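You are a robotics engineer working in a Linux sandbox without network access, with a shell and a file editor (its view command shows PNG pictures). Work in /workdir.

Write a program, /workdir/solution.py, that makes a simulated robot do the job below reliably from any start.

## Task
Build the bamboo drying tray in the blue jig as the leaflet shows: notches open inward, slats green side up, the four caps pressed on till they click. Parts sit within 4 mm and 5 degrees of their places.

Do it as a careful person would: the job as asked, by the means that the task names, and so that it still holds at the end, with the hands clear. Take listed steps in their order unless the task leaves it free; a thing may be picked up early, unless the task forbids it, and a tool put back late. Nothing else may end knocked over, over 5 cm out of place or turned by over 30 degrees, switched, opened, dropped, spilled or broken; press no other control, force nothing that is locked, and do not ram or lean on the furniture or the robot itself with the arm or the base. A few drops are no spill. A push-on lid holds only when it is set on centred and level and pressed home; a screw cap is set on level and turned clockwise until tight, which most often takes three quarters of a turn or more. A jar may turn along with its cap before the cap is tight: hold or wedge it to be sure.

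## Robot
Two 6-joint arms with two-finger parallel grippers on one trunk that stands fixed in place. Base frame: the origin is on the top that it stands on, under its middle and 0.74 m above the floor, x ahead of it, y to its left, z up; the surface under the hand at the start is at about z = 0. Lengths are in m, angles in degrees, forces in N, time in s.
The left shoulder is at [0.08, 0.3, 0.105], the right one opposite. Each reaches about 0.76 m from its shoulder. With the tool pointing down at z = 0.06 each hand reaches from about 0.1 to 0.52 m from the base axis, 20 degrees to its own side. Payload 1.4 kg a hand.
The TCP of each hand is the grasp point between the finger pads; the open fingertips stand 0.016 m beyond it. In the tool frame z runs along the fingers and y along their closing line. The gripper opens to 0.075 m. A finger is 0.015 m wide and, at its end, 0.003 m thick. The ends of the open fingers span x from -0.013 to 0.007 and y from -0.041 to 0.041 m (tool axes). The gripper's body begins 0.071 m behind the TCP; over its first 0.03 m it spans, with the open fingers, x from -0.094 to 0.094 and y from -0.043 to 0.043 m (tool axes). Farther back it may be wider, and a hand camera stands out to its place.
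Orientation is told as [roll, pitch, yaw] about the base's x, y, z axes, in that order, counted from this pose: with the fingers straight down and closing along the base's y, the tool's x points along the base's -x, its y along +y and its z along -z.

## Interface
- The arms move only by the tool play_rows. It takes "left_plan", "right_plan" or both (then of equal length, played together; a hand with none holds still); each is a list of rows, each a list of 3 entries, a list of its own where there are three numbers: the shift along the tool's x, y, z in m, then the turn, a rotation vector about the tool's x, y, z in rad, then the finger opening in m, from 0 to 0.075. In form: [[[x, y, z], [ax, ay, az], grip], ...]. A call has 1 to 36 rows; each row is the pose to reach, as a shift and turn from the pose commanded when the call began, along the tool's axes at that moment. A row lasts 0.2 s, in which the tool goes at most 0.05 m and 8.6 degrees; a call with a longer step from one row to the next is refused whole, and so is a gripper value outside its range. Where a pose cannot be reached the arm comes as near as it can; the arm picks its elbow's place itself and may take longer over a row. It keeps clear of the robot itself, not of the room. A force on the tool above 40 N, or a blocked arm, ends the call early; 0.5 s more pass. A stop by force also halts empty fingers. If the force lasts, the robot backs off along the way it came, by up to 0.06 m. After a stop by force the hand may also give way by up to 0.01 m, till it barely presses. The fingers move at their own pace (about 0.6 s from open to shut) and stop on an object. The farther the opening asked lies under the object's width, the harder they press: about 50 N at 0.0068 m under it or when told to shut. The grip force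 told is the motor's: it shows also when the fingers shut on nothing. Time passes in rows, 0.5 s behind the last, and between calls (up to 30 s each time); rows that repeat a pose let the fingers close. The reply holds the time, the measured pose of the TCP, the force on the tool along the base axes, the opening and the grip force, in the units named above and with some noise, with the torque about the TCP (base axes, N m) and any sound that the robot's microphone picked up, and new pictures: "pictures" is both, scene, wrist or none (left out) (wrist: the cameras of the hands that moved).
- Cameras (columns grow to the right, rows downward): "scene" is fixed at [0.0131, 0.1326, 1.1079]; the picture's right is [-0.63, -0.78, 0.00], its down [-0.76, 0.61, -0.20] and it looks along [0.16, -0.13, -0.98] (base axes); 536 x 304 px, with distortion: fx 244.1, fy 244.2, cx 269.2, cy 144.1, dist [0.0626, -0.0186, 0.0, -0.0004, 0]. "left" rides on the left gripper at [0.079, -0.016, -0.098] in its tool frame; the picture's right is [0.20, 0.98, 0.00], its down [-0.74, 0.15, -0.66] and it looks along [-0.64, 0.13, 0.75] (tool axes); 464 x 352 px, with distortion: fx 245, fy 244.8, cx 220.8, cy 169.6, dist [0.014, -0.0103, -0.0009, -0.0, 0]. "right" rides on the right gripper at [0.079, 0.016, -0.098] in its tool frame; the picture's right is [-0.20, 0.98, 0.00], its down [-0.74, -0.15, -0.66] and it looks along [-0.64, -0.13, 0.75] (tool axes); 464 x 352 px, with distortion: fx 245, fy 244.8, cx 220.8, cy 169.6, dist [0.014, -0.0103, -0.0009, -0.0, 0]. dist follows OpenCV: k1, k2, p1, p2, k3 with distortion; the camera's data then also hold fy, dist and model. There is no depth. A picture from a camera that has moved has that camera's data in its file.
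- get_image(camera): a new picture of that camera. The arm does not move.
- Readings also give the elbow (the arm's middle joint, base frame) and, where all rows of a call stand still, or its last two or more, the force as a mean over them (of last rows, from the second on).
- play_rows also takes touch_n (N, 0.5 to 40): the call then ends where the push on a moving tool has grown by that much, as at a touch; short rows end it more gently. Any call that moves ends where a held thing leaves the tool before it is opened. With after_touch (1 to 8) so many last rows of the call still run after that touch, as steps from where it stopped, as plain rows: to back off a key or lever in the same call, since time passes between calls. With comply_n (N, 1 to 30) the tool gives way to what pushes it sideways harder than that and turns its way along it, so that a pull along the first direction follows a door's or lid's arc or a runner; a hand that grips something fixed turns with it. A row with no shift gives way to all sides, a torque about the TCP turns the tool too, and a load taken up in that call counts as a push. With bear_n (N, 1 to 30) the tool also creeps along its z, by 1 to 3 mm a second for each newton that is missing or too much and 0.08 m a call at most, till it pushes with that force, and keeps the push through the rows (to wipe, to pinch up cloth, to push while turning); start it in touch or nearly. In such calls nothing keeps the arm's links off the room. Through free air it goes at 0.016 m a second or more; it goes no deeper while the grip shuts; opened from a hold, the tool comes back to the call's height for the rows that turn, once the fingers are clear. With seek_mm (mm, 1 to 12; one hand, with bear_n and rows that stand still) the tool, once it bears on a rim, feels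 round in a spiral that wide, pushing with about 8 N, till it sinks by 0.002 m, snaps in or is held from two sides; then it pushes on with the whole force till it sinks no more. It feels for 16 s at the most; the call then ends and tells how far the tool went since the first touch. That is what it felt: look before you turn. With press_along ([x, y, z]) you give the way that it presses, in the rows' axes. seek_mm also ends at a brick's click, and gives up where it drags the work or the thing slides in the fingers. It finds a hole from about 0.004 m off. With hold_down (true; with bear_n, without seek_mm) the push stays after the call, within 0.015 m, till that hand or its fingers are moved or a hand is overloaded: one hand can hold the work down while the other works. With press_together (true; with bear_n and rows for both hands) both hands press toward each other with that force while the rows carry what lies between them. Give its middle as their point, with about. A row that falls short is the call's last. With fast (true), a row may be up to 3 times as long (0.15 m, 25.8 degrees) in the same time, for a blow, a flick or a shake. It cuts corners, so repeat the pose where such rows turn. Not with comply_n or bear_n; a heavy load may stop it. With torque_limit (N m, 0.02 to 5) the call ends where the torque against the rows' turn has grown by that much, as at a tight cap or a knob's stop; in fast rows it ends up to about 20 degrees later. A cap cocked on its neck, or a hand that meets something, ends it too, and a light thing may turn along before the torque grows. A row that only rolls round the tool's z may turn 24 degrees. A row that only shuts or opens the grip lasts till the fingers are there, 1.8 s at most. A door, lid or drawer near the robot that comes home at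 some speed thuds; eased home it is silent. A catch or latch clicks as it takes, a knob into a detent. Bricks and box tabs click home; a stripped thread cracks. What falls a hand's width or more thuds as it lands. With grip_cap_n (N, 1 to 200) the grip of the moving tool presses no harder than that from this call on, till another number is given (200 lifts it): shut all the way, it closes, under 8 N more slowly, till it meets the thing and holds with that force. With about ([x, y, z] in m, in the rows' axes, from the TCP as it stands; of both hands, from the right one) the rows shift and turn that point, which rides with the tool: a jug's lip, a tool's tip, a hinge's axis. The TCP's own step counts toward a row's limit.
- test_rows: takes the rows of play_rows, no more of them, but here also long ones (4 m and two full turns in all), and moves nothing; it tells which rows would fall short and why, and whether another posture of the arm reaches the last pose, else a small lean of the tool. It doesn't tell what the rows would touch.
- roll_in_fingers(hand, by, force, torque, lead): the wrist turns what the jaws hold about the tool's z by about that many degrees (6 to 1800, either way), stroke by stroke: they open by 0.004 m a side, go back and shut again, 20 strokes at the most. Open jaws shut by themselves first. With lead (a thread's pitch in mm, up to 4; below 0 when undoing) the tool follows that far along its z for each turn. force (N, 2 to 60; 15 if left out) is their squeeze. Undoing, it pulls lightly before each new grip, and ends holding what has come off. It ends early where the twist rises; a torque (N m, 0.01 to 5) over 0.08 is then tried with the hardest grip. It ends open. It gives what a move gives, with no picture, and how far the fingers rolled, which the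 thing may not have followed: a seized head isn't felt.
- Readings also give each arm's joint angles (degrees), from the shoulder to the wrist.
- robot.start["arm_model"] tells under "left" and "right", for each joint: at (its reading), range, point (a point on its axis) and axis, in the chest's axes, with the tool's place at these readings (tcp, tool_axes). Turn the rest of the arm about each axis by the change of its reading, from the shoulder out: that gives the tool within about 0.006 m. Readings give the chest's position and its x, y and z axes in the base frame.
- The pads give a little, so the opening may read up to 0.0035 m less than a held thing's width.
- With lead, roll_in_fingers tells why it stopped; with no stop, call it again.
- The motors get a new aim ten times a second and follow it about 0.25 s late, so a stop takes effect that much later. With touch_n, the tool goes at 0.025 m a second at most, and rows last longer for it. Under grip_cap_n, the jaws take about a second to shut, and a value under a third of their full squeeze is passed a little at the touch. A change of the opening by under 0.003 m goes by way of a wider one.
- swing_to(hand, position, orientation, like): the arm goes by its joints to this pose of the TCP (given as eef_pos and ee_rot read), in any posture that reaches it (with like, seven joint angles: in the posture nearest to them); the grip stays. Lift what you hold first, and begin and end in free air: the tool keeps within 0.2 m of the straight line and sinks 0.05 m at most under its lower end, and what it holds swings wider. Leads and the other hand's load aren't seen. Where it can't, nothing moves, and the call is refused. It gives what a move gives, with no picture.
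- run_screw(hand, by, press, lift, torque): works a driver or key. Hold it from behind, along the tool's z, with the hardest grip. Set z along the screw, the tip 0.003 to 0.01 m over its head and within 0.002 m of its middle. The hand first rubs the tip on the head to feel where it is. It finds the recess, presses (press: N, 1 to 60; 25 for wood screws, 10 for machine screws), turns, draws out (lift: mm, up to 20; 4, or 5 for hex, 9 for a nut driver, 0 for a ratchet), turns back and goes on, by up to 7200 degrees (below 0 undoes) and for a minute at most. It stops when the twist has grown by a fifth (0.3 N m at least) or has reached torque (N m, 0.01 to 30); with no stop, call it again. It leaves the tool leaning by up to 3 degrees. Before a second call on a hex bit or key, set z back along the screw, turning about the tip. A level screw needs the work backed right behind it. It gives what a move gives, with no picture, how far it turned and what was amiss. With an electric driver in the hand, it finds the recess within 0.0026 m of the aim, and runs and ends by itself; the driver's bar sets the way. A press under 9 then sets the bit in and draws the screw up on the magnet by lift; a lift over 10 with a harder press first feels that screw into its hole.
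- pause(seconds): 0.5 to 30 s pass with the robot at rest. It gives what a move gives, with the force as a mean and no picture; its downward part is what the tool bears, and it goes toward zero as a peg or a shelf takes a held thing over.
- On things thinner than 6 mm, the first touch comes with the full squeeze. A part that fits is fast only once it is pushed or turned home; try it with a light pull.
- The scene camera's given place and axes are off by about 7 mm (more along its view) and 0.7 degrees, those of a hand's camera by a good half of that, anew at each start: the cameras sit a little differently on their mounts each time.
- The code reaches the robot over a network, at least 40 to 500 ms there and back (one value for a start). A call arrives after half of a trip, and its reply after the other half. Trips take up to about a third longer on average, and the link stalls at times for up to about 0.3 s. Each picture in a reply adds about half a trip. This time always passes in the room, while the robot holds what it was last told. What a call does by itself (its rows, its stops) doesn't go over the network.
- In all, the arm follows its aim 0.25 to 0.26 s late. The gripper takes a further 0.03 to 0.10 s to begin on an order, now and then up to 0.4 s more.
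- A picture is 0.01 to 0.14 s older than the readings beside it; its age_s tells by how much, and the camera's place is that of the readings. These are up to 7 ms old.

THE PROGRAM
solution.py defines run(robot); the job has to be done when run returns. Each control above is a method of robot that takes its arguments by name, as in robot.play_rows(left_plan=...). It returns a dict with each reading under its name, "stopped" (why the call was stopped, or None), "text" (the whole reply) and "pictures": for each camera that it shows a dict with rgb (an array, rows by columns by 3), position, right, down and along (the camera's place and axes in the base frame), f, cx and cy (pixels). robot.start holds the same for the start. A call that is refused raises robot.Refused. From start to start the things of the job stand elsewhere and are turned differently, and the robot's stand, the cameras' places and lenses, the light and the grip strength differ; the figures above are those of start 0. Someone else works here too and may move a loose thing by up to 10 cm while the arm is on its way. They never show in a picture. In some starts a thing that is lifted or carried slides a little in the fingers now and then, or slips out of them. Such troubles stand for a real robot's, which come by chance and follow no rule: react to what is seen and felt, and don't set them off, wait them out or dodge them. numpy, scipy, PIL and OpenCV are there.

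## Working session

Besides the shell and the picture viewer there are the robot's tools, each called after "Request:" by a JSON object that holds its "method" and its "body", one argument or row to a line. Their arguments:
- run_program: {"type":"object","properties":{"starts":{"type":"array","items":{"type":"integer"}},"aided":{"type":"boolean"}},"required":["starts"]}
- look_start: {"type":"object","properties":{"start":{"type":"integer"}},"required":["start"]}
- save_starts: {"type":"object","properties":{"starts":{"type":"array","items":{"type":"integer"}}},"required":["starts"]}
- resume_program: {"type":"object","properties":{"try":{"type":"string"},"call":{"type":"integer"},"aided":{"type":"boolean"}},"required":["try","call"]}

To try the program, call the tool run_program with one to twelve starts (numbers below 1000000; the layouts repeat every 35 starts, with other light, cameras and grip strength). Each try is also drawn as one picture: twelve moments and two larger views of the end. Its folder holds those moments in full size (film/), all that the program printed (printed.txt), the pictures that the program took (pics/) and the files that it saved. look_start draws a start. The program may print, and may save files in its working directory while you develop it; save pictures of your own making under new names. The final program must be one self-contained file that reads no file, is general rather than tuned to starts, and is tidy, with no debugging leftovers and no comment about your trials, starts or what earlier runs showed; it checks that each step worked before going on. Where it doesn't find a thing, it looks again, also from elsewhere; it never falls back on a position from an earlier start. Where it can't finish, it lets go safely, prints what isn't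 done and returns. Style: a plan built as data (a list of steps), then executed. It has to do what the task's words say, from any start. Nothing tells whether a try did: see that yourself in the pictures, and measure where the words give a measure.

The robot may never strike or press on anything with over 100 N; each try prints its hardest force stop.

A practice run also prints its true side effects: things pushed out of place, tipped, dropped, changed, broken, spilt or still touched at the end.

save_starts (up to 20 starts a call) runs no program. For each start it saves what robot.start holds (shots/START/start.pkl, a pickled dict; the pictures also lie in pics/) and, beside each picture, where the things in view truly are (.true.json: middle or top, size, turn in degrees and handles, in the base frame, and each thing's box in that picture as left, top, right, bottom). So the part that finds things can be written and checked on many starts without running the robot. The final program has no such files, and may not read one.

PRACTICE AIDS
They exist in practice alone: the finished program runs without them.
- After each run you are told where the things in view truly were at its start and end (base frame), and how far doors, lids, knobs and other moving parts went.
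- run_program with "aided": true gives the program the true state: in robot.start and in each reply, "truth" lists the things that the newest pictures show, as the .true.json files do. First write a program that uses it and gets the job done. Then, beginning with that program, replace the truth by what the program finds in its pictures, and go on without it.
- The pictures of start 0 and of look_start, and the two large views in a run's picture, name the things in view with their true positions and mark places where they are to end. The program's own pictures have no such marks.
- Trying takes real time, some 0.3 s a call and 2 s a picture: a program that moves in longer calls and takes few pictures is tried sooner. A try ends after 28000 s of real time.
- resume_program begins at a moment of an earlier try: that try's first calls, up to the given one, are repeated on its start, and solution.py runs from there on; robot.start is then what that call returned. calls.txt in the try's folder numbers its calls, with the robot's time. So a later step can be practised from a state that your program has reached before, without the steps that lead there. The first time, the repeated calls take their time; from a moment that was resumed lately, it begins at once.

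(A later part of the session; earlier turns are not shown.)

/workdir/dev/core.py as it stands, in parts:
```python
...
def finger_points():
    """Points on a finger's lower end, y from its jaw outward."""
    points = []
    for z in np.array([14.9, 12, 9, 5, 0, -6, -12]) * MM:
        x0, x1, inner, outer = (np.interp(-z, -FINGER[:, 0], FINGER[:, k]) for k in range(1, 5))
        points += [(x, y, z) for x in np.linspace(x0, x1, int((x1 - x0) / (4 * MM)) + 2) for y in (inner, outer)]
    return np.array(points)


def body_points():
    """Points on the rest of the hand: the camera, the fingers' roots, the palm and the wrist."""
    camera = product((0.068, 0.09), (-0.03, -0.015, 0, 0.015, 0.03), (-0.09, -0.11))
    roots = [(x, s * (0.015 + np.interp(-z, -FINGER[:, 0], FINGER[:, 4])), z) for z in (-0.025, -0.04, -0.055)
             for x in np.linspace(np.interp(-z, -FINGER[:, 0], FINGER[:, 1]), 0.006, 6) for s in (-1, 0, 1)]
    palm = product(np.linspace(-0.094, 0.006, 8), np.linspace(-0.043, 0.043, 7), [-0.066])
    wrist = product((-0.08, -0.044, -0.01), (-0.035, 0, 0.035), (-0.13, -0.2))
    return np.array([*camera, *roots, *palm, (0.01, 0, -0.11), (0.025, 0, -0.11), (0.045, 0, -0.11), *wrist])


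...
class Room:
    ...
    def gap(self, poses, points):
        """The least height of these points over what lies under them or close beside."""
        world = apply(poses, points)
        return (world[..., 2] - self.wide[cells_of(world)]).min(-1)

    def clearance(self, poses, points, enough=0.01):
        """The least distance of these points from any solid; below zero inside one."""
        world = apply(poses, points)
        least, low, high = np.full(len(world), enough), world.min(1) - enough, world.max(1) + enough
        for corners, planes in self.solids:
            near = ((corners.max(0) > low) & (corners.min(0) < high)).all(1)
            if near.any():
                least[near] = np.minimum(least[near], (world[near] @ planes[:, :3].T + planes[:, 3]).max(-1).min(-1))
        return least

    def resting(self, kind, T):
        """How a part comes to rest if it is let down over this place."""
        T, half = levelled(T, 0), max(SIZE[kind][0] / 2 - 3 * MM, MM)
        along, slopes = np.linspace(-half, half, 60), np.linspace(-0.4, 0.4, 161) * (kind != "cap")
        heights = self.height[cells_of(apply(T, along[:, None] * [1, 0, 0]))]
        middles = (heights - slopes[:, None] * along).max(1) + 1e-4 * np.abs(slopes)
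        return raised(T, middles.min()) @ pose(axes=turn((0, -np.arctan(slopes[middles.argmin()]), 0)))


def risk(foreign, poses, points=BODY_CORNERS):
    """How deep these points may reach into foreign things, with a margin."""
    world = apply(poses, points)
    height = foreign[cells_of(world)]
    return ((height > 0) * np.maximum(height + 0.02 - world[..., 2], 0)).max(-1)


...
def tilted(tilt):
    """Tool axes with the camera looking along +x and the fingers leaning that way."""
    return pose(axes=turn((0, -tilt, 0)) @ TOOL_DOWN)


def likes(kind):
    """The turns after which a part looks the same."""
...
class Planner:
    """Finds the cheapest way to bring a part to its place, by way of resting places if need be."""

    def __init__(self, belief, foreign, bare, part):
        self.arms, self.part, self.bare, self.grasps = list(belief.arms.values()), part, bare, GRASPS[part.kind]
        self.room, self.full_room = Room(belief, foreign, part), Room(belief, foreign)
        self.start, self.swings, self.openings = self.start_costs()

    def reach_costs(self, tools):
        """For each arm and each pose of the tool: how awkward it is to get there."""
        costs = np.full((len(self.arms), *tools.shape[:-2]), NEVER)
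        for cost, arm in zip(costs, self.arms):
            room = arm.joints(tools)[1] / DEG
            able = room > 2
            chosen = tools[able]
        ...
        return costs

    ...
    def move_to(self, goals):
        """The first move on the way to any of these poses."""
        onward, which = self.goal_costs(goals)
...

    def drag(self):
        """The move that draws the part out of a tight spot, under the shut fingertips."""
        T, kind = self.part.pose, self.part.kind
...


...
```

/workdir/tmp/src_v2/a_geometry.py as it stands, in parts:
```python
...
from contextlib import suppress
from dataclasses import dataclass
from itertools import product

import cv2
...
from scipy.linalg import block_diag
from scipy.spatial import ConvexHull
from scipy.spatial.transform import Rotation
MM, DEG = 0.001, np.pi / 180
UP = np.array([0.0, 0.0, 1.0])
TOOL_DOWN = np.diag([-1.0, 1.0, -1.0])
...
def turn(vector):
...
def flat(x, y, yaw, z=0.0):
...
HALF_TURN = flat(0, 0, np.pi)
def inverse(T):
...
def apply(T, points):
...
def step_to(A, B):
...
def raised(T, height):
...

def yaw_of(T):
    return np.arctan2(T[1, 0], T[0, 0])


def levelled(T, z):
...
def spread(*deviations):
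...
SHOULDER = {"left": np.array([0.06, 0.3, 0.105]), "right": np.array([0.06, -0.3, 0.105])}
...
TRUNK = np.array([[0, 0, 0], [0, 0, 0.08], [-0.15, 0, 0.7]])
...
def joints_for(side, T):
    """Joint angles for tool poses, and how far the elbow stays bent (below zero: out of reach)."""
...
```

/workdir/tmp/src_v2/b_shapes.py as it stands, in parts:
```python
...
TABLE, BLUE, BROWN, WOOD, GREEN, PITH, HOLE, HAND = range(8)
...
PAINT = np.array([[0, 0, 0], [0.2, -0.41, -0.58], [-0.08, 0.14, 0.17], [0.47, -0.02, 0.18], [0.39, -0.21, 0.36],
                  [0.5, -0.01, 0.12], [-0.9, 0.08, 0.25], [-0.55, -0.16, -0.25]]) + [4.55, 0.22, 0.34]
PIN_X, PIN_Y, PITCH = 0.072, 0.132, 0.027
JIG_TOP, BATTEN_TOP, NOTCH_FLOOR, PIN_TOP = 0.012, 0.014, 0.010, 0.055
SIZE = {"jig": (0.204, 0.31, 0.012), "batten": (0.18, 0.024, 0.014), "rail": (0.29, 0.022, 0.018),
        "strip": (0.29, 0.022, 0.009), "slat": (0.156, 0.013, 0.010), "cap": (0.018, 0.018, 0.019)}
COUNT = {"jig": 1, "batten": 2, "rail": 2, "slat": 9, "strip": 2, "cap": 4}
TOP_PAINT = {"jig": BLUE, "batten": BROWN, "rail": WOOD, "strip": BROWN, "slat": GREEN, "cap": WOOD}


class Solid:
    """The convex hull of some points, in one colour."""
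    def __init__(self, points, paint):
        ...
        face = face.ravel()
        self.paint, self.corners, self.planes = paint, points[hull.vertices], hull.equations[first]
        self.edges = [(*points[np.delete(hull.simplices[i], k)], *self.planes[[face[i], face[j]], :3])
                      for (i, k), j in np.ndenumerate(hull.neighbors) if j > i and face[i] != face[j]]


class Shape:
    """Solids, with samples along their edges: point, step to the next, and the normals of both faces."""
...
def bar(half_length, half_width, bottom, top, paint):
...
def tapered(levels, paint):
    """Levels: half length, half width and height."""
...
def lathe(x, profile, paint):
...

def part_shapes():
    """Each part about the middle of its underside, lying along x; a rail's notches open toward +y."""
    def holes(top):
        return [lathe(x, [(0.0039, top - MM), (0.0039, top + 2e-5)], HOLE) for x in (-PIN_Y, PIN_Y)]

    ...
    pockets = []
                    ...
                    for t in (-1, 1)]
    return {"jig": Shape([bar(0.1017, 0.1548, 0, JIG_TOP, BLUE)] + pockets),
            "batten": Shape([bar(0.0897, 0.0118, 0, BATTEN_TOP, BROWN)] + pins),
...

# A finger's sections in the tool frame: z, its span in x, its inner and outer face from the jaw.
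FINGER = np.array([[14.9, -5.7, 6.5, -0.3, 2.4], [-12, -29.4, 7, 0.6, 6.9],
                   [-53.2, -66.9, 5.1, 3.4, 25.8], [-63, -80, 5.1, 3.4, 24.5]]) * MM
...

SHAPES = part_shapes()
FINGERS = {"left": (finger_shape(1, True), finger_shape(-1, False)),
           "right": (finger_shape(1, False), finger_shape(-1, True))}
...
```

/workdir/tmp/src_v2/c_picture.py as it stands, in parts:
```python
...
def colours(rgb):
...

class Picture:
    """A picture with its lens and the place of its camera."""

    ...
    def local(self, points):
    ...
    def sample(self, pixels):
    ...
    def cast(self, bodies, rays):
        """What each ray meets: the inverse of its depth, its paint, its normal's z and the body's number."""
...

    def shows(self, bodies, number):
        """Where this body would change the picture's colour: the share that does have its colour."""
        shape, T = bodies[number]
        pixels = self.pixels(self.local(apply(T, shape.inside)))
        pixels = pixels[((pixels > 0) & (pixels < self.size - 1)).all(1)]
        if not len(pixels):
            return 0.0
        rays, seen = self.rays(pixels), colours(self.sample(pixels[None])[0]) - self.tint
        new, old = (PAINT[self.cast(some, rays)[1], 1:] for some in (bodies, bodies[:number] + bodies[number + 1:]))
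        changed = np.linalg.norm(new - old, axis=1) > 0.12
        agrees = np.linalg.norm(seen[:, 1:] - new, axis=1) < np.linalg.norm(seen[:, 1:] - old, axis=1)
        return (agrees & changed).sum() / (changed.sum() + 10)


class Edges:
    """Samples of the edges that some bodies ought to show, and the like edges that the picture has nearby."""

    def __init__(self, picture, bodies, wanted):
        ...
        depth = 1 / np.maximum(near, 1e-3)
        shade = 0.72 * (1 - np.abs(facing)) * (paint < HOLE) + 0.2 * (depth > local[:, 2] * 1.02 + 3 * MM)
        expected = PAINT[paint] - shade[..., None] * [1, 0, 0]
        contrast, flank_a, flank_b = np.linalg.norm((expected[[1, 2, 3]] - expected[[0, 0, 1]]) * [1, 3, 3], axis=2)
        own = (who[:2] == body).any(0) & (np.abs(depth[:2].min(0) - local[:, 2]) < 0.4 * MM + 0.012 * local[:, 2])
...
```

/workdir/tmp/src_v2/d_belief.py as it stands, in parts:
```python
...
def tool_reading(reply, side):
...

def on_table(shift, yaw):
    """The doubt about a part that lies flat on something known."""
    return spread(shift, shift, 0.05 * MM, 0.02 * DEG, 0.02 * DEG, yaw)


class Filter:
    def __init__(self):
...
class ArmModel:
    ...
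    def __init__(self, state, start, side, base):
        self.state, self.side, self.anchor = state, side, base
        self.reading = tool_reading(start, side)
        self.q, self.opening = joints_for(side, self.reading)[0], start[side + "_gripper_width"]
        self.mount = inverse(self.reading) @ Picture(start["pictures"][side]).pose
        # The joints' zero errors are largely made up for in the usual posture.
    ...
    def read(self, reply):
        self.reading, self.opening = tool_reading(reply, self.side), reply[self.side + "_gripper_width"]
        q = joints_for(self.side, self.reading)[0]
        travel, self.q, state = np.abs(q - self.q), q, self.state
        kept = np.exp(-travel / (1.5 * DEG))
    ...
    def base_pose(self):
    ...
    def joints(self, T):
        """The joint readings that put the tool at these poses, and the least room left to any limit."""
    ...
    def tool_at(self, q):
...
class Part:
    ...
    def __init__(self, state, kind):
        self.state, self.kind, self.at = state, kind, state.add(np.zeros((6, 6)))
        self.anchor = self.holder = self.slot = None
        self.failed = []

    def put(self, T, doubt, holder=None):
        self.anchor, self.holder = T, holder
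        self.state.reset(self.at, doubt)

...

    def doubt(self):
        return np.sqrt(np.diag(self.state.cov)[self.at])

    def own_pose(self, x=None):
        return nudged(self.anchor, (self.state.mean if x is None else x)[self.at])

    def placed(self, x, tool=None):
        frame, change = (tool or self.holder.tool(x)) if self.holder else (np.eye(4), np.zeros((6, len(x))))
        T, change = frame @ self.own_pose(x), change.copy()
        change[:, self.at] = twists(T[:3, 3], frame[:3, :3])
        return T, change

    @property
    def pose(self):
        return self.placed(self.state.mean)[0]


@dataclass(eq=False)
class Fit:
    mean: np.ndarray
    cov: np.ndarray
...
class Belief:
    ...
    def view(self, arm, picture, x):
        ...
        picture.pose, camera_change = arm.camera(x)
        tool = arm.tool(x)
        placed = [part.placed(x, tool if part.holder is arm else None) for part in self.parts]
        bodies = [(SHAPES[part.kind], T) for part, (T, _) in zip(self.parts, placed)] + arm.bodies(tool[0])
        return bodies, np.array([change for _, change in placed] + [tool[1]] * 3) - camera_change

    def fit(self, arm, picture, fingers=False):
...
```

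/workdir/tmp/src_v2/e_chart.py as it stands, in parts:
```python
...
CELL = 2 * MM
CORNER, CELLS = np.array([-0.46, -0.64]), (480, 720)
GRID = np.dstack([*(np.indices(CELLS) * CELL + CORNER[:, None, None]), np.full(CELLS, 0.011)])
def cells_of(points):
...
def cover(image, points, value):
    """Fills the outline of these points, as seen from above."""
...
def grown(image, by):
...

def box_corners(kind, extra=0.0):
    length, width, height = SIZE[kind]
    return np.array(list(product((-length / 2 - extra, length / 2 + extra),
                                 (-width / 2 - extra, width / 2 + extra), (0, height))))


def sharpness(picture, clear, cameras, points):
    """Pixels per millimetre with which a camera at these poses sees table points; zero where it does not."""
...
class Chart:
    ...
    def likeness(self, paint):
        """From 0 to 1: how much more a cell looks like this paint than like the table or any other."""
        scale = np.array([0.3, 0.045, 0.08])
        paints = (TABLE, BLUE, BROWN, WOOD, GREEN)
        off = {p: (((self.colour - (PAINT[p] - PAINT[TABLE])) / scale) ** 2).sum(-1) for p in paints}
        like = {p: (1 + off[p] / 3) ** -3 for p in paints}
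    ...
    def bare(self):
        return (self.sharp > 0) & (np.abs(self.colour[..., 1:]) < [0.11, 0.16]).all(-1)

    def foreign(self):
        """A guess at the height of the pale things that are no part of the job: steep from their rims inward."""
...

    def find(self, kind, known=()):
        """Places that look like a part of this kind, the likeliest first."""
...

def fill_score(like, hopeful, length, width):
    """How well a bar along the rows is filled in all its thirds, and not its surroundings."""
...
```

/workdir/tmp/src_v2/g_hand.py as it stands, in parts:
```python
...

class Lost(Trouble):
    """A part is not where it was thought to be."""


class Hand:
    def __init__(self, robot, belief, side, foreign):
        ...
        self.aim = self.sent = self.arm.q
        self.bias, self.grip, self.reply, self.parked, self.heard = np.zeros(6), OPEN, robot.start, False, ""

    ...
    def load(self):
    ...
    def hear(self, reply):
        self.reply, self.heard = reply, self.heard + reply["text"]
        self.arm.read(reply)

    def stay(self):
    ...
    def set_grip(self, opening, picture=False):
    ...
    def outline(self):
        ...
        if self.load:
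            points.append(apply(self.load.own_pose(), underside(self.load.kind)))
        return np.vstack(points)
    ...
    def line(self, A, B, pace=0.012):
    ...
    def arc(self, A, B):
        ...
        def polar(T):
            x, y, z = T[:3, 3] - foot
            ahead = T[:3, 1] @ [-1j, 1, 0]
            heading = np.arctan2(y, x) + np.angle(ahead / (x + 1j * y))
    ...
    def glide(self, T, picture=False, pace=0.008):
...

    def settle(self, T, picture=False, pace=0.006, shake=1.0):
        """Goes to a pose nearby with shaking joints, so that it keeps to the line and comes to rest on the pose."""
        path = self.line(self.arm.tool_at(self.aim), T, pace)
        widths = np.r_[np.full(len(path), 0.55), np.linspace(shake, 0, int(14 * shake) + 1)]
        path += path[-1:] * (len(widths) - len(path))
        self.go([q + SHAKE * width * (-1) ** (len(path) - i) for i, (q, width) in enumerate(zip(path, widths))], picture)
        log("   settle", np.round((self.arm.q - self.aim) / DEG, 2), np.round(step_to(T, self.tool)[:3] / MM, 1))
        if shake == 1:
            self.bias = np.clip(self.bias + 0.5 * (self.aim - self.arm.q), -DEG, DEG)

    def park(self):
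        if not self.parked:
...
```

```bash
cd /workdir && python3 - <<'E'
import re
def sub(fn,old,new,count=1):
    s=open(fn).read();assert old in s,(fn,old);open(fn,'w').write(s.replace(old,new,count))
a='src/a_geometry.py'
sub(a,"from dataclasses import dataclass\nfrom itertools import product","from dataclasses import dataclass\nfrom functools import cache, cached_property\nfrom itertools import product")
sub(a,"from scipy.spatial import ConvexHull","from scipy.spatial import ConvexHull, cKDTree")
sub(a,"def yaw_of(T):",'''def about(point, vector):
    """A turn about this point."""
    return pose(point, turn(vector)) @ pose(-np.asarray(point))


def yaw_of(T):''')
b='src/b_shapes.py'
sub(b,'''TOP_PAINT = {"jig": BLUE, "batten": BROWN, "rail": WOOD, "strip": BROWN, "slat": GREEN, "cap": WOOD}
''','''# The ways a part can lie, upright first: its roll and pitch, the paint on top, and in how many turns it looks alike.
LIES = {"jig": [(0, 0, BLUE, 2)],
        "batten": [(0, 0, BROWN, 2), (90, 0, BROWN, 1)],
        "rail": [(0, 0, WOOD, 1), (90, 0, WOOD, 1), (-90, 0, WOOD, 1), (180, 0, WOOD, 1)],
        "slat": [(0, 0, GREEN, 2), (90, 0, WOOD, 1), (180, 0, WOOD, 2)],
        "strip": [(0, 0, BROWN, 2), (90, 0, BROWN, 2)],
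        "cap": [(0, 0, WOOD, 18), (0, 90, WOOD, 1), (180, 0, WOOD, 18)]}
''')
sub(b,'''hull.equations[first]
''','''hull.equations[first]
        self.bounds = np.vstack([self.planes, np.c_[np.eye(3), -points.max(0)], np.c_[-np.eye(3), points.min(0)]])
''')
sub(b,"def part_shapes():","def part_solids():")
sub(b,"[(0.0039, top - MM), (0.0039, top + 2e-5)]","[(0.0039, -2e-5), (0.0039, top + 2e-5)]")
s=open(b).read()
i=s.index('    return {"jig": Shape(');j=s.index("# A finger's sections")
s=s[:i]+'''    return {"jig": [bar(0.1017, 0.1548, 0, JIG_TOP, BLUE)] + pockets,
            "batten": [bar(0.0897, 0.0118, 0, BATTEN_TOP, BROWN)] + pins,
            "rail": [bar(0.1449, 0.011, 0, 0.0102, WOOD), wall] + teeth + holes(0.0102),
            "strip": [bar(0.1448, 0.0109, 0, 0.0092, BROWN)] + holes(0.0092),
            "slat": [tapered([(0.0781, 0.0062, 0), (0.0781, 0.0065, 0.0088)], PITH),
                     tapered([(0.0781, 0.0065, 0.0088), (0.0765, 0.003, 0.0099)], GREEN)],
            "cap": [lathe(0, [(0.0089, 0), (0.0089, 0.015), (0.0083, 0.017), (0.007, 0.0187)], WOOD),
                    lathe(0, [(0.0033, -2e-5), (0.0033, MM)], HOLE)]}


def block(size):
    """The corners of a block that stands on the origin."""
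    return np.array(list(product((-0.5, 0.5), (-0.5, 0.5), (0, 1)))) * size


class Form:
    """A kind of part lying on one of its faces, about the middle of that face and along x."""

    def __init__(self, kind, solids, roll, pitch, paint, likes):
        axes = turn(np.array([roll, pitch, 0]) * DEG)
        corners = block(SIZE[kind]) @ axes.T
        self.kind, self.paint, self.tipped, self.round = kind, paint, bool(roll or pitch), likes > 2
        self.size = self.length, self.width, self.height = np.ptp(corners, axis=0)
        self.upright = pose(self.size * [-0.5, -0.5, 0] - corners.min(0), axes)
        self.shape = Shape([Solid(apply(self.upright, solid.corners), solid.paint) for solid in solids])
        self.likes = np.array([flat(0, 0, 2 * np.pi * k / likes) for k in range(likes)])
        self.ends = np.array([[-0.5, 0, 0], [0.5, 0, 0]]) * self.length * (not self.round)

    def corners(self, extra=0.0):
        return block(self.size + [2 * extra, 2 * extra, 0])

    def underside(self, more_length=0.0, more_width=0.0):
        halves = self.length / 2 + more_length, self.width / 2 + more_width
        return np.array(list(product(*(np.linspace(-a, a, int(a / 0.006) + 2) for a in halves), [0])))

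    def lying(self, size):
        """The doubt about such a part that lies flat, its ends uncertain by about this much."""
        yaw = size / min(self.length, 0.12) * (not self.round)
        return spread(size, size, 0.05 * MM, 0.02 * DEG, 0.02 * DEG, yaw)

    def doubt_at(self, T, size):
        """The doubt about a part that was found here: off the table it may lie askew."""
        along = T[:3, 0]
        askew = block_diag(spread(0, 0, size / 2), (size / 0.05) ** 2 * np.outer(along, along)
                           + spread(size, size, 0) / max(self.length, 0.05) ** 2)
        return self.lying(size) + askew * (T[2, 3] > MM)


'''+s[j:]
s=s.replace("SHAPES = part_shapes()\n",'''FORMS = {kind: [Form(kind, solids, *way) for way in LIES[kind]] for kind, solids in part_solids().items()}
UPRIGHT = {kind: forms[0] for kind, forms in FORMS.items()}
''')
open(b,'w').write(s)

c='src/c_picture.py'
s=open(c).read()
i=s.index("    def shows(self");j=s.index("class Edges:")
s=s[:i]+'''    def shows(self, bodies, number):
        """Where this body would change the picture's colour: the share that does have its colour."""
        shape, T = bodies[number]
        pixels = self.pixels(self.local(apply(T, shape.inside)))
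        pixels = pixels[((pixels > 0) & (pixels < self.size - 1)).all(1)]
        if not len(pixels):
            return 0.0
        rays, seen = self.rays(pixels), (colours(self.sample(pixels[None])[0]) - self.tint) / COLOUR_SPREAD
        new, old = (shaded(*self.cast(some, rays)[1:3]) / COLOUR_SPREAD
                    for some in (bodies, bodies[:number] + bodies[number + 1:]))
        change, off_new, off_old = np.linalg.norm([new - old, seen - new, seen - old], axis=2)
        telling = (change > 2) | (off_new > 4)
        return ((off_new < np.minimum(off_old, 4))[telling].sum() + 4) / (telling.sum() + 8)


'''+s[j:]
s=s.replace('''class Picture:
''','''def shaded(paint, facing):
    """The colour of a face, given its normal's z."""
    return PAINT[paint] - (0.72 * (1 - np.abs(facing)) * (paint < HOLE))[..., None] * [1, 0, 0]


class Picture:
''')
s=s.replace('''        shade = 0.72 * (1 - np.abs(facing)) * (paint < HOLE) + 0.2 * (depth > local[:, 2] * 1.02 + 3 * MM)
        expected = PAINT[paint] - shade[..., None] * [1, 0, 0]
''','''        expected = shaded(paint, facing) - (depth > local[:, 2] * 1.02 + 3 * MM)[..., None] * [0.2, 0, 0]
''')
open(c,'w').write(s)
sub(b,"PIN_X, PIN_Y, PITCH =","COLOUR_SPREAD = np.array([0.3, 0.045, 0.08])\nPIN_X, PIN_Y, PITCH =")

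d='src/d_belief.py'
sub(d,'''def on_table(shift, yaw):
    """The doubt about a part that lies flat on something known."""
    return spread(shift, shift, 0.05 * MM, 0.02 * DEG, 0.02 * DEG, yaw)


''','')
sub(d,'''        self.reading = tool_reading(start, side)
        self.q, self.opening = joints_for(side, self.reading)[0], start[side + "_gripper_width"]
        self.mount = inverse(self.reading) @''','''        self.reply, self.opening = start, start[side + "_gripper_width"]
        self.q = joints_for(side, tool_reading(start, side))[0]
        self.mount = inverse(tool_reading(start, side)) @''')
sub(d,'''        self.reading, self.opening = tool_reading(reply, self.side), reply[self.side + "_gripper_width"]
        q = joints_for(self.side, self.reading)[0]
''','''        self.reply, self.opening = reply, reply[self.side + "_gripper_width"]
        q = joints_for(self.side, tool_reading(reply, self.side))[0]
''')
sub(d,'''        self.anchor = self.holder = self.slot = None
        self.failed = []

    def put(self, T, doubt, holder=None):
        self.anchor, self.holder = T, holder
''','''        self.form, self.anchor, self.holder, self.slot = UPRIGHT[kind], None, None, None
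        self.firm, self.failed = True, []

    def put(self, T, doubt, holder=None, form=None):
        self.anchor, self.holder, self.form = T, holder, form or self.form
''')
sub(d,'''    def doubt(self):
        return np.sqrt(np.diag(self.state.cov)[self.at])

''','')
sub(d,'''    @property
    def pose(self):
        return self.placed(self.state.mean)[0]
''','''    @property
    def pose(self):
        return self.placed(self.state.mean)[0]

    def miss(self, T):
        """How far each end is from where it would be in this pose."""
        return apply(self.pose, self.form.ends) - apply(T, self.form.ends)
''')
sub(d,'''        tool = arm.tool(x)
        placed = [part.placed(x, tool if part.holder is arm else None) for part in self.parts]
        bodies = [(SHAPES[part.kind], T) for part, (T, _) in zip(self.parts, placed)] + arm.bodies(tool[0])
        return bodies, np.array([change for _, change in placed] + [tool[1]] * 3) - camera_change
''','''        rows = [(part.form.shape, *part.placed(x)) for part in self.parts]
        for each in [arm] + [part.holder for part in self.parts if part.holder not in (None, arm)]:
            tool, change = each.tool(x)
            rows += [(*body, change) for body in each.bodies(tool)]
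        return [row[:2] for row in rows], np.array([row[2] for row in rows]) - camera_change
''')
sub(d,'''    def placed(self, x, tool=None):
        frame, change = (tool or self.holder.tool(x)) if self.holder else (np.eye(4), np.zeros((6, len(x))))
        T, change = frame @ self.own_pose(x), change.copy()
''','''    def placed(self, x):
        frame, change = self.holder.tool(x) if self.holder else (np.eye(4), np.zeros((6, len(x))))
        T = frame @ self.own_pose(x)
''')

e='src/e_chart.py'
sub(e,'''def box_corners(kind, extra=0.0):
    length, width, height = SIZE[kind]
    return np.array(list(product((-length / 2 - extra, length / 2 + extra),
                                 (-width / 2 - extra, width / 2 + extra), (0, height))))


''','')
sub(e,'''        scale = np.array([0.3, 0.045, 0.08])
''','')
sub(e,"/ scale) ** 2","/ COLOUR_SPREAD) ** 2")
sub(e,'''        return (self.sharp > 0) & (np.abs(self.colour[..., 1:]) < [0.11, 0.16]).all(-1)
''','''        """Where there is nothing but table, also close by."""
        plain = (self.sharp > 0) & (np.abs(self.colour + [0.1, 0, 0]) < [0.37, 0.09, 0.14]).all(-1)
        return grown(cv2.medianBlur((~plain).astype(np.uint8), 5), 4 * MM) == 0
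''')
s=open(e).read()
i=s.index("    def find(self, kind");j=s.index("def fill_score")
s=s[:i]+'''    def find(self, form, known=(), centre=(0, 0), radius=1.0):
        """Places round this point that look like a part of this form, the likeliest first."""
        like, unseen = self.likeness(form.paint), (self.sharp == 0).astype(np.float32)
        for part in known:
            outline, under = apply(part.pose, part.form.corners(3 * MM)), part.pose[2, 3] < self.level or part.kind == "jig"
            if part.form.paint == form.paint or not under:
                cover(like, outline, 0.0)
                cover(unseen, outline, float(under))
        layers = like, like + 0.45 * unseen
        length, width = np.rint(form.size[:2] / CELL).astype(int)
        best, yaws = np.zeros(CELLS, np.float32), np.zeros(CELLS)
        middle, side = ((centre - CORNER) / CELL)[::-1], int(min(2 * radius / CELL + length, 900))
        for yaw in range(0, 180, 180 if form.round else 30 if length < 20 else 3 if length < 100 else 2):
            M = cv2.getRotationMatrix2D(middle, -yaw, 1)
            M[:, 2] += side / 2 - middle
            score = fill_score(*(cv2.warpAffine(layer, M, (side, side)) for layer in layers), length, width)
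            score = cv2.warpAffine(score, M, CELLS[::-1], flags=cv2.INTER_LINEAR | cv2.WARP_INVERSE_MAP)
            yaws[score > best] = yaw * DEG
            best = np.maximum(best, score)
        found = []
        while len(found) < 20 and best.max() > 0.25:
            cell = np.unravel_index(best.argmax(), CELLS)
            found.append(flat(*GRID[cell][:2], yaws[cell]))
            cover(best, apply(found[-1], form.corners() * [1.6, 2, 1]), 0.0)
        return found


'''+s[j:]
open(e,'w').write(s)
E
cat > src/f_room.py <<'E'
# ---------------------------------------------------------------- room for the hands

def finger_points():
    """Points on a finger's lower end, y from its jaw outward."""
    points = []
    for z in np.array([14.9, 12, 9, 5, 0, -6, -12]) * MM:
        x0, x1, inner, outer = (np.interp(-z, -FINGER[:, 0], FINGER[:, k]) for k in range(1, 5))
        points += [(x, y, z) for x in np.linspace(x0, x1, int((x1 - x0) / (4 * MM)) + 2) for y in (inner, outer)]
    return np.array(points)


def body_points():
    """Points on the rest of the hand: the camera, the fingers' roots, the palm and the wrist."""
    camera = product((0.068, 0.09), (-0.03, -0.015, 0, 0.015, 0.03), (-0.09, -0.11))
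    roots = [(x, s * (0.015 + np.interp(-z, -FINGER[:, 0], FINGER[:, 4])), z) for z in (-0.025, -0.04, -0.055)
             for x in np.linspace(np.interp(-z, -FINGER[:, 0], FINGER[:, 1]), 0.006, 6) for s in (-1, 0, 1)]
    palm = product(np.linspace(-0.094, 0.006, 8), np.linspace(-0.043, 0.043, 7), [-0.066])
    wrist = product((-0.08, -0.044, -0.01), (-0.035, 0, 0.035), (-0.13, -0.2))
    return np.array([*camera, *roots, *palm, (0.01, 0, -0.11), (0.025, 0, -0.11), (0.045, 0, -0.11), *wrist])


FINGER_POINTS, BODY_POINTS = finger_points(), body_points()
BODY_CORNERS = BODY_POINTS[ConvexHull(BODY_POINTS).vertices]
FEET = [(lathe(0, [(0.045, 0), (0.045, 0.16)], HAND), foot * [1, 1, 0]) for foot in SHOULDER.values()]
FEET += [(lathe(0, [(0.06, 0), (0.06, 0.7)], HAND), TRUNK[0])]


def jaw_points(opening):
    return np.vstack([(FINGER_POINTS + [0, opening / 2, 0]) * [1, s, 1] for s in (1, -1)])


class Room:
    """The robot's feet and the parts that lie about, but for one or only one: as solids, and as heights."""

    def __init__(self, belief, without=None, only=None):
        base = belief.arms["right"].base_pose()
        parts = [part for part in ([only] if only else belief.parts) if part is not without and not part.holder]
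        placed = [(solid, part.pose) for part in parts for solid in part.form.shape.solids]
        placed += [(solid, base @ pose(foot)) for solid, foot in FEET]
        self.solids = [(apply(T, solid.corners), solid.bounds @ inverse(T)) for solid, T in placed]
        self.height = np.zeros(CELLS, np.float32)
        for corners, _ in sorted(self.solids, key=lambda solid: solid[0][:, 2].max()):
            cover(self.height, corners, float(corners[:, 2].max()))
        self.wide = grown(self.height, 8 * MM)

    def gap(self, poses, points):
        """The least height of these points over what lies under them or close beside."""
        world = apply(poses, points)
        return (world[..., 2] - self.wide[cells_of(world)]).min(-1)

    def clearance(self, poses, points, enough=0.01):
        """The least distance of these points from any solid; below zero inside one."""
        world = apply(poses, points)
        least, low, high = np.full(len(world), enough), world.min(1) - enough, world.max(1) + enough
        for corners, planes in self.solids:
            near = ((corners.max(0) > low) & (corners.min(0) < high)).all(1)
            if near.any():
                least[near] = np.minimum(least[near], (world[near] @ planes[:, :3].T + planes[:, 3]).max(-1).min(-1))
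        return least

    def resting(self, form, T):
        """How a part comes to rest if it is let down over this place."""
        T, half = levelled(T, 0), form.length / 2 - 3 * MM
        along, slopes = np.linspace(-half, half, 60), np.linspace(-0.4, 0.4, 161) * (form.kind != "cap")
        heights = self.height[cells_of(apply(T, along[:, None] * [1, 0, 0]))]
        middles = (heights - slopes[:, None] * along).max(1) + 1e-4 * np.abs(slopes)
        return raised(T, middles.min()) @ pose(axes=turn((0, -np.arctan(slopes[middles.argmin()]), 0)))


def risk(foreign, poses, points=BODY_CORNERS):
    """How deep these points may reach into foreign things, with a margin."""
    world = apply(poses, points)
    height = foreign[cells_of(world)]
    return ((height > 0) * np.maximum(height + 0.02 - world[..., 2], 0)).max(-1)


# ---------------------------------------------------------------- choosing grasps

OPEN = 0.075
NEVER, RELAY_COST, DRAG_COST = 1000.0, 3.0, 9.0
PAD = np.array([0.0005, 0, 0.009])
TIP_HEIGHT = {"batten": 3 * MM, "rail": 2.5 * MM, "slat": 2 * MM, "strip": 2 * MM, "cap": 4 * MM}


def tilted(tilt):
    """Tool axes with the camera looking along +x and the fingers leaning that way."""
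    return pose(axes=turn((0, -tilt, 0)) @ TOOL_DOWN)


def pivot(degrees):
    """A turn about the pads, in the tool's frame."""
    return about(PAD, (0, degrees * DEG, 0))


@cache
class Grasps:
    """The ways to hold a part of some form, as poses of the tool in the part's frame."""

    def __init__(self, form):
        half, rows = form.length / 2, []
        behind, tilts = [half], [-15, 0, 10, 20, 28, 36, 42, 47, 51]
        if form.kind == "cap":
            tilts += [54] + [-25, -35] * form.tipped
        else:
            behind = np.r_[0.011, np.arange(0.02, half + 0.001, 0.0175), half + 0.02, 2 * half - 0.03]
        for tilt, back, way in product(tilts, behind, form.likes if form.round else (np.eye(4), HALF_TURN)):
            axes = tilted(tilt * DEG)
            height = max(TIP_HEIGHT[form.kind] - apply(axes, FINGER_POINTS)[:, 2].min(),
                         3 * MM - apply(axes, BODY_POINTS)[:, 2].min())
            tool = pose((back - half - apply(axes, [PAD])[0, 0], 0, height)) @ axes
            # The camera should see the part's near end while the part is fitted.
            end = inverse(tool) @ [-half, 0, form.height, 1]
            hidden = np.arctan2(0.079 - end[0], end[2] + 0.098) < 9 * DEG
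            carry = 0.3 * (abs(back - half) / 0.06) ** 2 + ((tilt - 18) / 45) ** 2 + (back < 0.02 < half)
            fitting = 2.5 * hidden + (max(tilt - 25, 0) / 10) ** 2 + (max(10 - tilt, 0) / 20) ** 2
            rows.append((way @ tool, apply(way, [[back - half, 0, 0]])[0], carry, fitting + 3 * (back < 0.03 < half)))
        self.tools, self.points, self.carry, self.fitting = (np.array(column) for column in zip(*rows))


@dataclass
class Move:
    """What is done with a part at one go: "fit", "lay", "tip" or "hand over" after a grasp; "drag" or "push" without."""
    way: str
    cost: float
    part: Part
    side: str
    tool: np.ndarray
    opening: float = 0.0
    target: np.ndarray = None


class Planner:
    """Finds the cheapest way to bring a part to its place, by way of resting places if need be."""

    def __init__(self, belief, foreign, bare, part):
        self.arms, self.foreign, self.bare = list(belief.arms.values()), foreign, bare
        self.part, self.form, self.grasps = part, part.form, Grasps(part.form)
        self.room, self.own = Room(belief, without=part), Room(belief, only=part)

    def reach_costs(self, tools):
        """For each arm and each pose of the tool: how awkward it is to get there."""
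        costs = np.full((len(self.arms), *tools.shape[:-2]), 2 * NEVER)
        for cost, arm in zip(costs, self.arms):
            room = arm.joints(tools)[1] / DEG
            able = room > 2
            chosen = tools[able]
            above = arm.joints(raised(chosen, 0.04))[1] / DEG
            gap = self.room.gap(chosen, BODY_CORNERS)
            cost[able] = (np.maximum(1 - room[able] / 12, 0) ** 2 * 2 + np.clip(1 - above / 4, 0, 3) * 0.3
                          + np.clip(1 - gap / 0.015, 0, 1) ** 2 * 3 + NEVER * (gap < MM) + 100 * risk(self.foreign, chosen))
        return costs

    def crowding(self, tools):
        """How tight it is round the fingers, with the least opening that suits and takes in nothing else."""
        openings = np.minimum(self.form.width + np.array([2, 4, 6, 9, 13, 20, 30, 42, 60]) * MM, OPEN)
        own, others = (np.array([room.clearance(tools, jaw_points(opening), 6 * MM) for opening in openings])
                       for room in (self.own, self.room))
        gaps = np.minimum(own, np.minimum.accumulate(others))
        gap, body = gaps.max(0), np.minimum(self.own.gap(tools, BODY_POINTS), self.room.gap(tools, BODY_POINTS))
        cost = 6 * (1 - gap / (6 * MM)) ** 4 + 3 * np.maximum(1 - body / 0.012, 0) ** 2
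        return cost + NEVER * ((gap < -MM) | (body < 0)), openings[gaps.argmax(0)]

    @cached_property
    def starts(self):
        """For each arm and grasp: its cost, the angle by which the part swings as the jaws shut, and their opening."""
        grasps, T = self.grasps, self.part.pose
        best = np.full((len(self.arms), len(grasps.tools)), NEVER)
        swings, openings = np.zeros(best.shape), np.zeros(best.shape)
        for swing in np.array([0] if self.form.kind == "cap" else [0, -15, 15, -30, 30, -45, 45]) * DEG:
            swung, halfway = (np.array([T @ about(point, angle * UP) for point in grasps.points]) for angle in (swing, swing / 2))
            tools = swung @ grasps.tools
            cost = self.reach_costs(tools) + grasps.carry + (2.5 + abs(swing) / (20 * DEG)) * (swing != 0)
            for failed in self.part.failed:
                cost += 4 * np.exp(-(np.linalg.norm((tools - failed)[:, :3] * [2, 2, 2, 50], axis=(1, 2))) ** 2)
            able = (cost < best).any(0)
            if not able.any():
                continue
            crowding, opening = np.zeros((2, len(tools)))
            crowding[able], opening[able] = self.crowding(tools[able])
            if swing:
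                outline = self.form.underside() + 5 * MM * UP
                for poses in (swung[able], halfway[able]):
                    crowding[able] += 4 * ((self.room.clearance(poses, outline) < MM) | (risk(self.foreign, poses, outline) > 0))
            better = (cost + crowding < best) & able
            best, swings, openings = (np.where(better, new, old) for new, old in
                                      ((cost + crowding, best), (swing, swings), (opening, openings)))
        return best, swings, openings

    def goal_costs(self, goals):
        """For each arm, each of these poses and each grasp: the cost of fitting the part there."""
        tools = goals[:, None] @ self.grasps.tools
        costs = self.reach_costs(tools) + self.grasps.fitting
        able = (costs < NEVER).any(0)
        if able.any():
            fingers = self.room.clearance(tools[able], jaw_points(self.form.width + 6 * MM))
            costs[:, able] += NEVER * (fingers < MM) + 3 * np.maximum(1 - self.room.gap(tools[able], BODY_POINTS) / 0.012, 0) ** 2
        return costs

    def resting_places(self):
        """Poses on the table or on the jig where the part can lie with room round it, and how doubtful each is."""
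        chance = np.random.default_rng(len(self.part.failed))
        spots = np.array([flat(*row) for row in chance.uniform([-0.2, -0.4, -np.pi], [0.27, 0.38, np.pi], (12000, 3))])
        cells = cells_of(apply(spots, self.form.underside(0.015, 0.022)))
        level = spots[:, 2, 3] = self.room.height[cells].max(1)
        middle = np.abs(apply(spots, self.form.corners() * [0.5, 1, 0])[..., :2]) < [0.09, 0.11]
        on_jig = (np.abs(level - JIG_TOP) < 0.1 * MM) & middle.all((1, 2))
        unknown = np.where(on_jig, 0, 1 - self.bare[cells].mean(1))
        doubt = 3 * (unknown > 0) + 30 * unknown + NEVER * (~on_jig & (level > 0) | (self.foreign[cells].max(1) > 0))
        best = np.argsort(doubt, kind="stable")[:900]
        return spots[best], doubt[best]

    def move(self, way, onward, targets=None):
        """The cheapest grasp, given what each arm and grasp costs from there on and where it brings the part."""
        costs, swings, openings = self.starts
        arm, k = at = np.unravel_index((costs + onward).argmin(), costs.shape)
        tool = about(self.grasps.points[k], swings[at] * UP) @ self.grasps.tools[k]
        return Move(np.broadcast_to(way, costs.shape)[at], (costs + onward)[at], self.part, self.arms[arm].side, tool,
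                    openings[at], None if targets is None else targets[at])

    def move_to(self, goals):
        """The first move on the way to any of these poses."""
        if self.form.tipped:
            return self.tip() if self.form.kind == "cap" else self.hand_over()
        costs = self.goal_costs(goals)
        onward, targets, ways = costs.min(1), goals[costs.argmin(1)], np.full(costs[:, 0].shape, "fit")
        if (self.starts[0] + onward).min() > RELAY_COST + 1.5 and self.starts[0].min() < NEVER:
            spots, doubt = self.resting_places()
            rest = self.reach_costs(spots[:, None] @ self.grasps.tools)
            for _ in range(2):
                from_spot = (rest + (onward + self.grasps.carry)[:, None]).min((0, 2)) + doubt + RELAY_COST
                by_spot = rest + from_spot[:, None]
                better = by_spot.min(1) < onward
                onward, ways[better], targets[better] = np.minimum(onward, by_spot.min(1)), "lay", spots[by_spot.argmin(1)[better]]
        return self.move(ways, onward, targets)

    def aside(self, goals):
        """Where to lay down the part that is held, to take it again; and the pivot that the hand needs for that."""
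        spots, doubt = self.resting_places()
        onward = np.zeros(self.starts_shape) if self.form.tipped else self.goal_costs(goals).min(1)
        rest = self.reach_costs(spots[:, None] @ self.grasps.tools) + self.grasps.carry
        doubt += np.minimum((rest + onward[:, None]).min((0, 2)), rest.min((0, 2)) + 2 * RELAY_COST)
        doubt += 3 * np.linalg.norm(spots[:, :3, 3] - self.part.pose[:3, 3], axis=1)
        leans = np.array([0, -8, 8, -16, 16, -28, 28])
        tools = spots[:, None] @ inverse(self.part.own_pose()) @ np.array([pivot(lean) for lean in leans])
        costs = self.reach_costs(tools)[self.arms.index(self.part.holder)] + doubt[:, None] + np.abs(leans) / 2
        spot, lean = np.unravel_index(costs.argmin(), costs.shape)
        return spots[spot], leans[lean]

    def tip(self):
        """The move that sets a cap down pitched so far that it falls on its next face."""
        spots, doubt = self.resting_places()
        pitched = pose(axes=turn((0, -75 * DEG, 0)))
        targets = spots[:, None] @ raised(pitched, -apply(pitched, self.form.corners())[:, 2].min()) @ self.form.likes[:1]
        costs = self.reach_costs(targets @ self.grasps.tools) + (doubt + 5 * np.linalg.norm(spots[:, :2, 3], axis=1))[:, None]
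        return self.move("tip", costs.min(1), targets[costs.argmin(1), 0])

    def meeting(self, giver, held):
        """How the other hand takes the part over so that it holds it upright: the cost, the giver's pose, the grasp."""
        upright, held = UPRIGHT[self.form.kind], held @ self.form.upright
        grasps, first = Grasps(upright), self.arms.index(giver)
        theirs = np.vstack([jaw_points(upright.width), jaw_points(upright.width + 0.03), BODY_POINTS])
        mine = cKDTree(np.vstack([jaw_points(self.form.width), jaw_points(self.form.width + 0.02), BODY_POINTS]))
        apart = mine.query(apply(held @ grasps.tools, theirs))[0].min(1)
        rows = np.random.default_rng(0).uniform([0.24, -0.05, 0.16, -180, -15, -180], [0.4, 0.05, 0.22, 180, 15, 180], (5000, 6))
        places = np.tile(np.eye(4), (len(rows), 1, 1))
        places[:, :3, 3], places[:, :3, :3] = rows[:, :3], Rotation.from_euler("xyz", rows[:, 3:], degrees=True).as_matrix()

        def cost(number, tools):
            """Each hand should point toward the other's side."""
            inward = -np.sign(SHOULDER[self.arms[number].side][1]) * tools[..., 1, 2]
            return self.reach_costs(giver.base_pose() @ tools)[number] + 20 * np.maximum(0.6 - inward, 0)

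        giving = cost(first, places @ inverse(held))
        best = np.argsort(giving)[:300]
        costs = (giving[best, None] + cost(1 - first, places[best, None] @ grasps.tools) + grasps.carry
                 + 8 * np.maximum(1 - apart / 0.03, 0) ** 2 + NEVER * (apart < 0.01))
        place, k = np.unravel_index(costs.argmin(), costs.shape)
        return costs.min(), giver.base_pose() @ places[best[place]] @ inverse(held), grasps.tools[k]

    def hand_over(self):
        """The move that takes a tipped part so that the other hand can take it over."""
        costs = self.starts[0]
        onward = np.full(costs.shape, NEVER)
        for arm, k in zip(*np.unravel_index(np.argsort(costs, axis=None)[:24], costs.shape)):
            if costs[arm, k] < (costs + onward).min() - 1:
                onward[arm, k] = self.meeting(self.arms[arm], inverse(self.grasps.tools[k]))[0]
        return self.move("hand over", onward)

    def push(self):
        """The move that sets the shut fingertips on the part."""
        tools = raised(self.grasps.tools, self.form.height - TIP_HEIGHT[self.form.kind])
        costs = self.reach_costs(self.part.pose @ tools) + 5 * self.grasps.carry
        costs += NEVER * (self.room.clearance(self.part.pose @ tools, jaw_points(0)) < 0)
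        arm, k = at = np.unravel_index(costs.argmin(), costs.shape)
        return Move("push", costs[at], self.part, self.arms[arm].side, tools[k])

    def drag(self):
        """The move that draws the part out of a tight spot, under the shut fingertips."""
        move, T, outline = self.push(), self.part.pose, self.form.underside() + 5 * MM * UP
        ways = 0.03 * UPRIGHT["cap"].likes[:, :3, 0]
        room = sum(self.room.clearance(np.array([pose(share * way) @ T for way in ways]), outline, 0.03) for share in (0.3, 0.6, 1))
        move.way, move.target = "drag", pose(ways[room.argmax()]) @ T
        return move


E
python3 - <<'E'
def sub(fn,old,new,count=1):
    s=open(fn).read();assert old in s,(fn,old);open(fn,'w').write(s.replace(old,new,count))
f='/workdir/src/f_room.py'
sub(f,"np.zeros(self.starts_shape)","np.zeros((2, 1))")
sub(f," @ self.form.likes[:1]","")
g='/workdir/src/g_hand.py'
sub(g,'''

class Lost(Trouble):
    """A part is not where it was thought to be."""
''','')
sub(g,'''self.parked, self.heard = np.zeros(6), OPEN, robot.start, False, ""''','''self.parked, self.clicked = np.zeros(6), OPEN, robot.start, False, False''')
sub(g,'''        self.reply, self.heard = reply, self.heard + reply["text"]
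        self.arm.read(reply)
''','''        self.reply = reply
        self.clicked |= any(sound in str(reply.get("heard")) for sound in ("snap", "click"))
        for arm in self.belief.arms.values():
            arm.read(reply)
''')
sub(g,"underside(self.load.kind)","self.load.form.underside()")
sub(g,"ahead = T[:3, 1] @ [-1j, 1, 0]","ahead = -T[:3, 0] @ [1, 1j, 0]")
sub(g,'''    def settle(self, T, picture=False, pace=0.006, shake=1.0):
        """Goes to a pose nearby with shaking joints, so that it keeps to the line and comes to rest on the pose."""
        path = self.line(self.arm.tool_at(self.aim), T, pace)
''','''    def settle(self, *poses, picture=False, pace=0.006, shake=1.0):
        """Goes through poses nearby with shaking joints, so that it keeps to the line and comes to rest on the last."""
        path = []
        for A, B in zip([self.arm.tool_at(self.aim), *poses], poses):
            path += path[-1:] * 3 + self.line(A, B, pace)
''')
sub(g,"np.round(step_to(T, self.tool)[:3] / MM, 1))","np.round(step_to(poses[-1], self.tool)[:3] / MM, 1))")
sub(g,"self.bias + 0.5 * (self.aim - self.arm.q), -DEG, DEG)","self.bias + 0.5 * np.clip(self.aim - self.arm.q, -DEG, DEG), -DEG, DEG)")
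sub(g,'''    def park(self):''','''    def withdraw(self):
        """Opens the jaws and draws them straight back."""
        self.set_grip(max(self.grip, self.arm.opening + 0.02))
        self.glide(self.tool @ pose((0, 0, -0.07)))

    def park(self):''')
E
python3 --version
```

```text
Python 3.13.15
```

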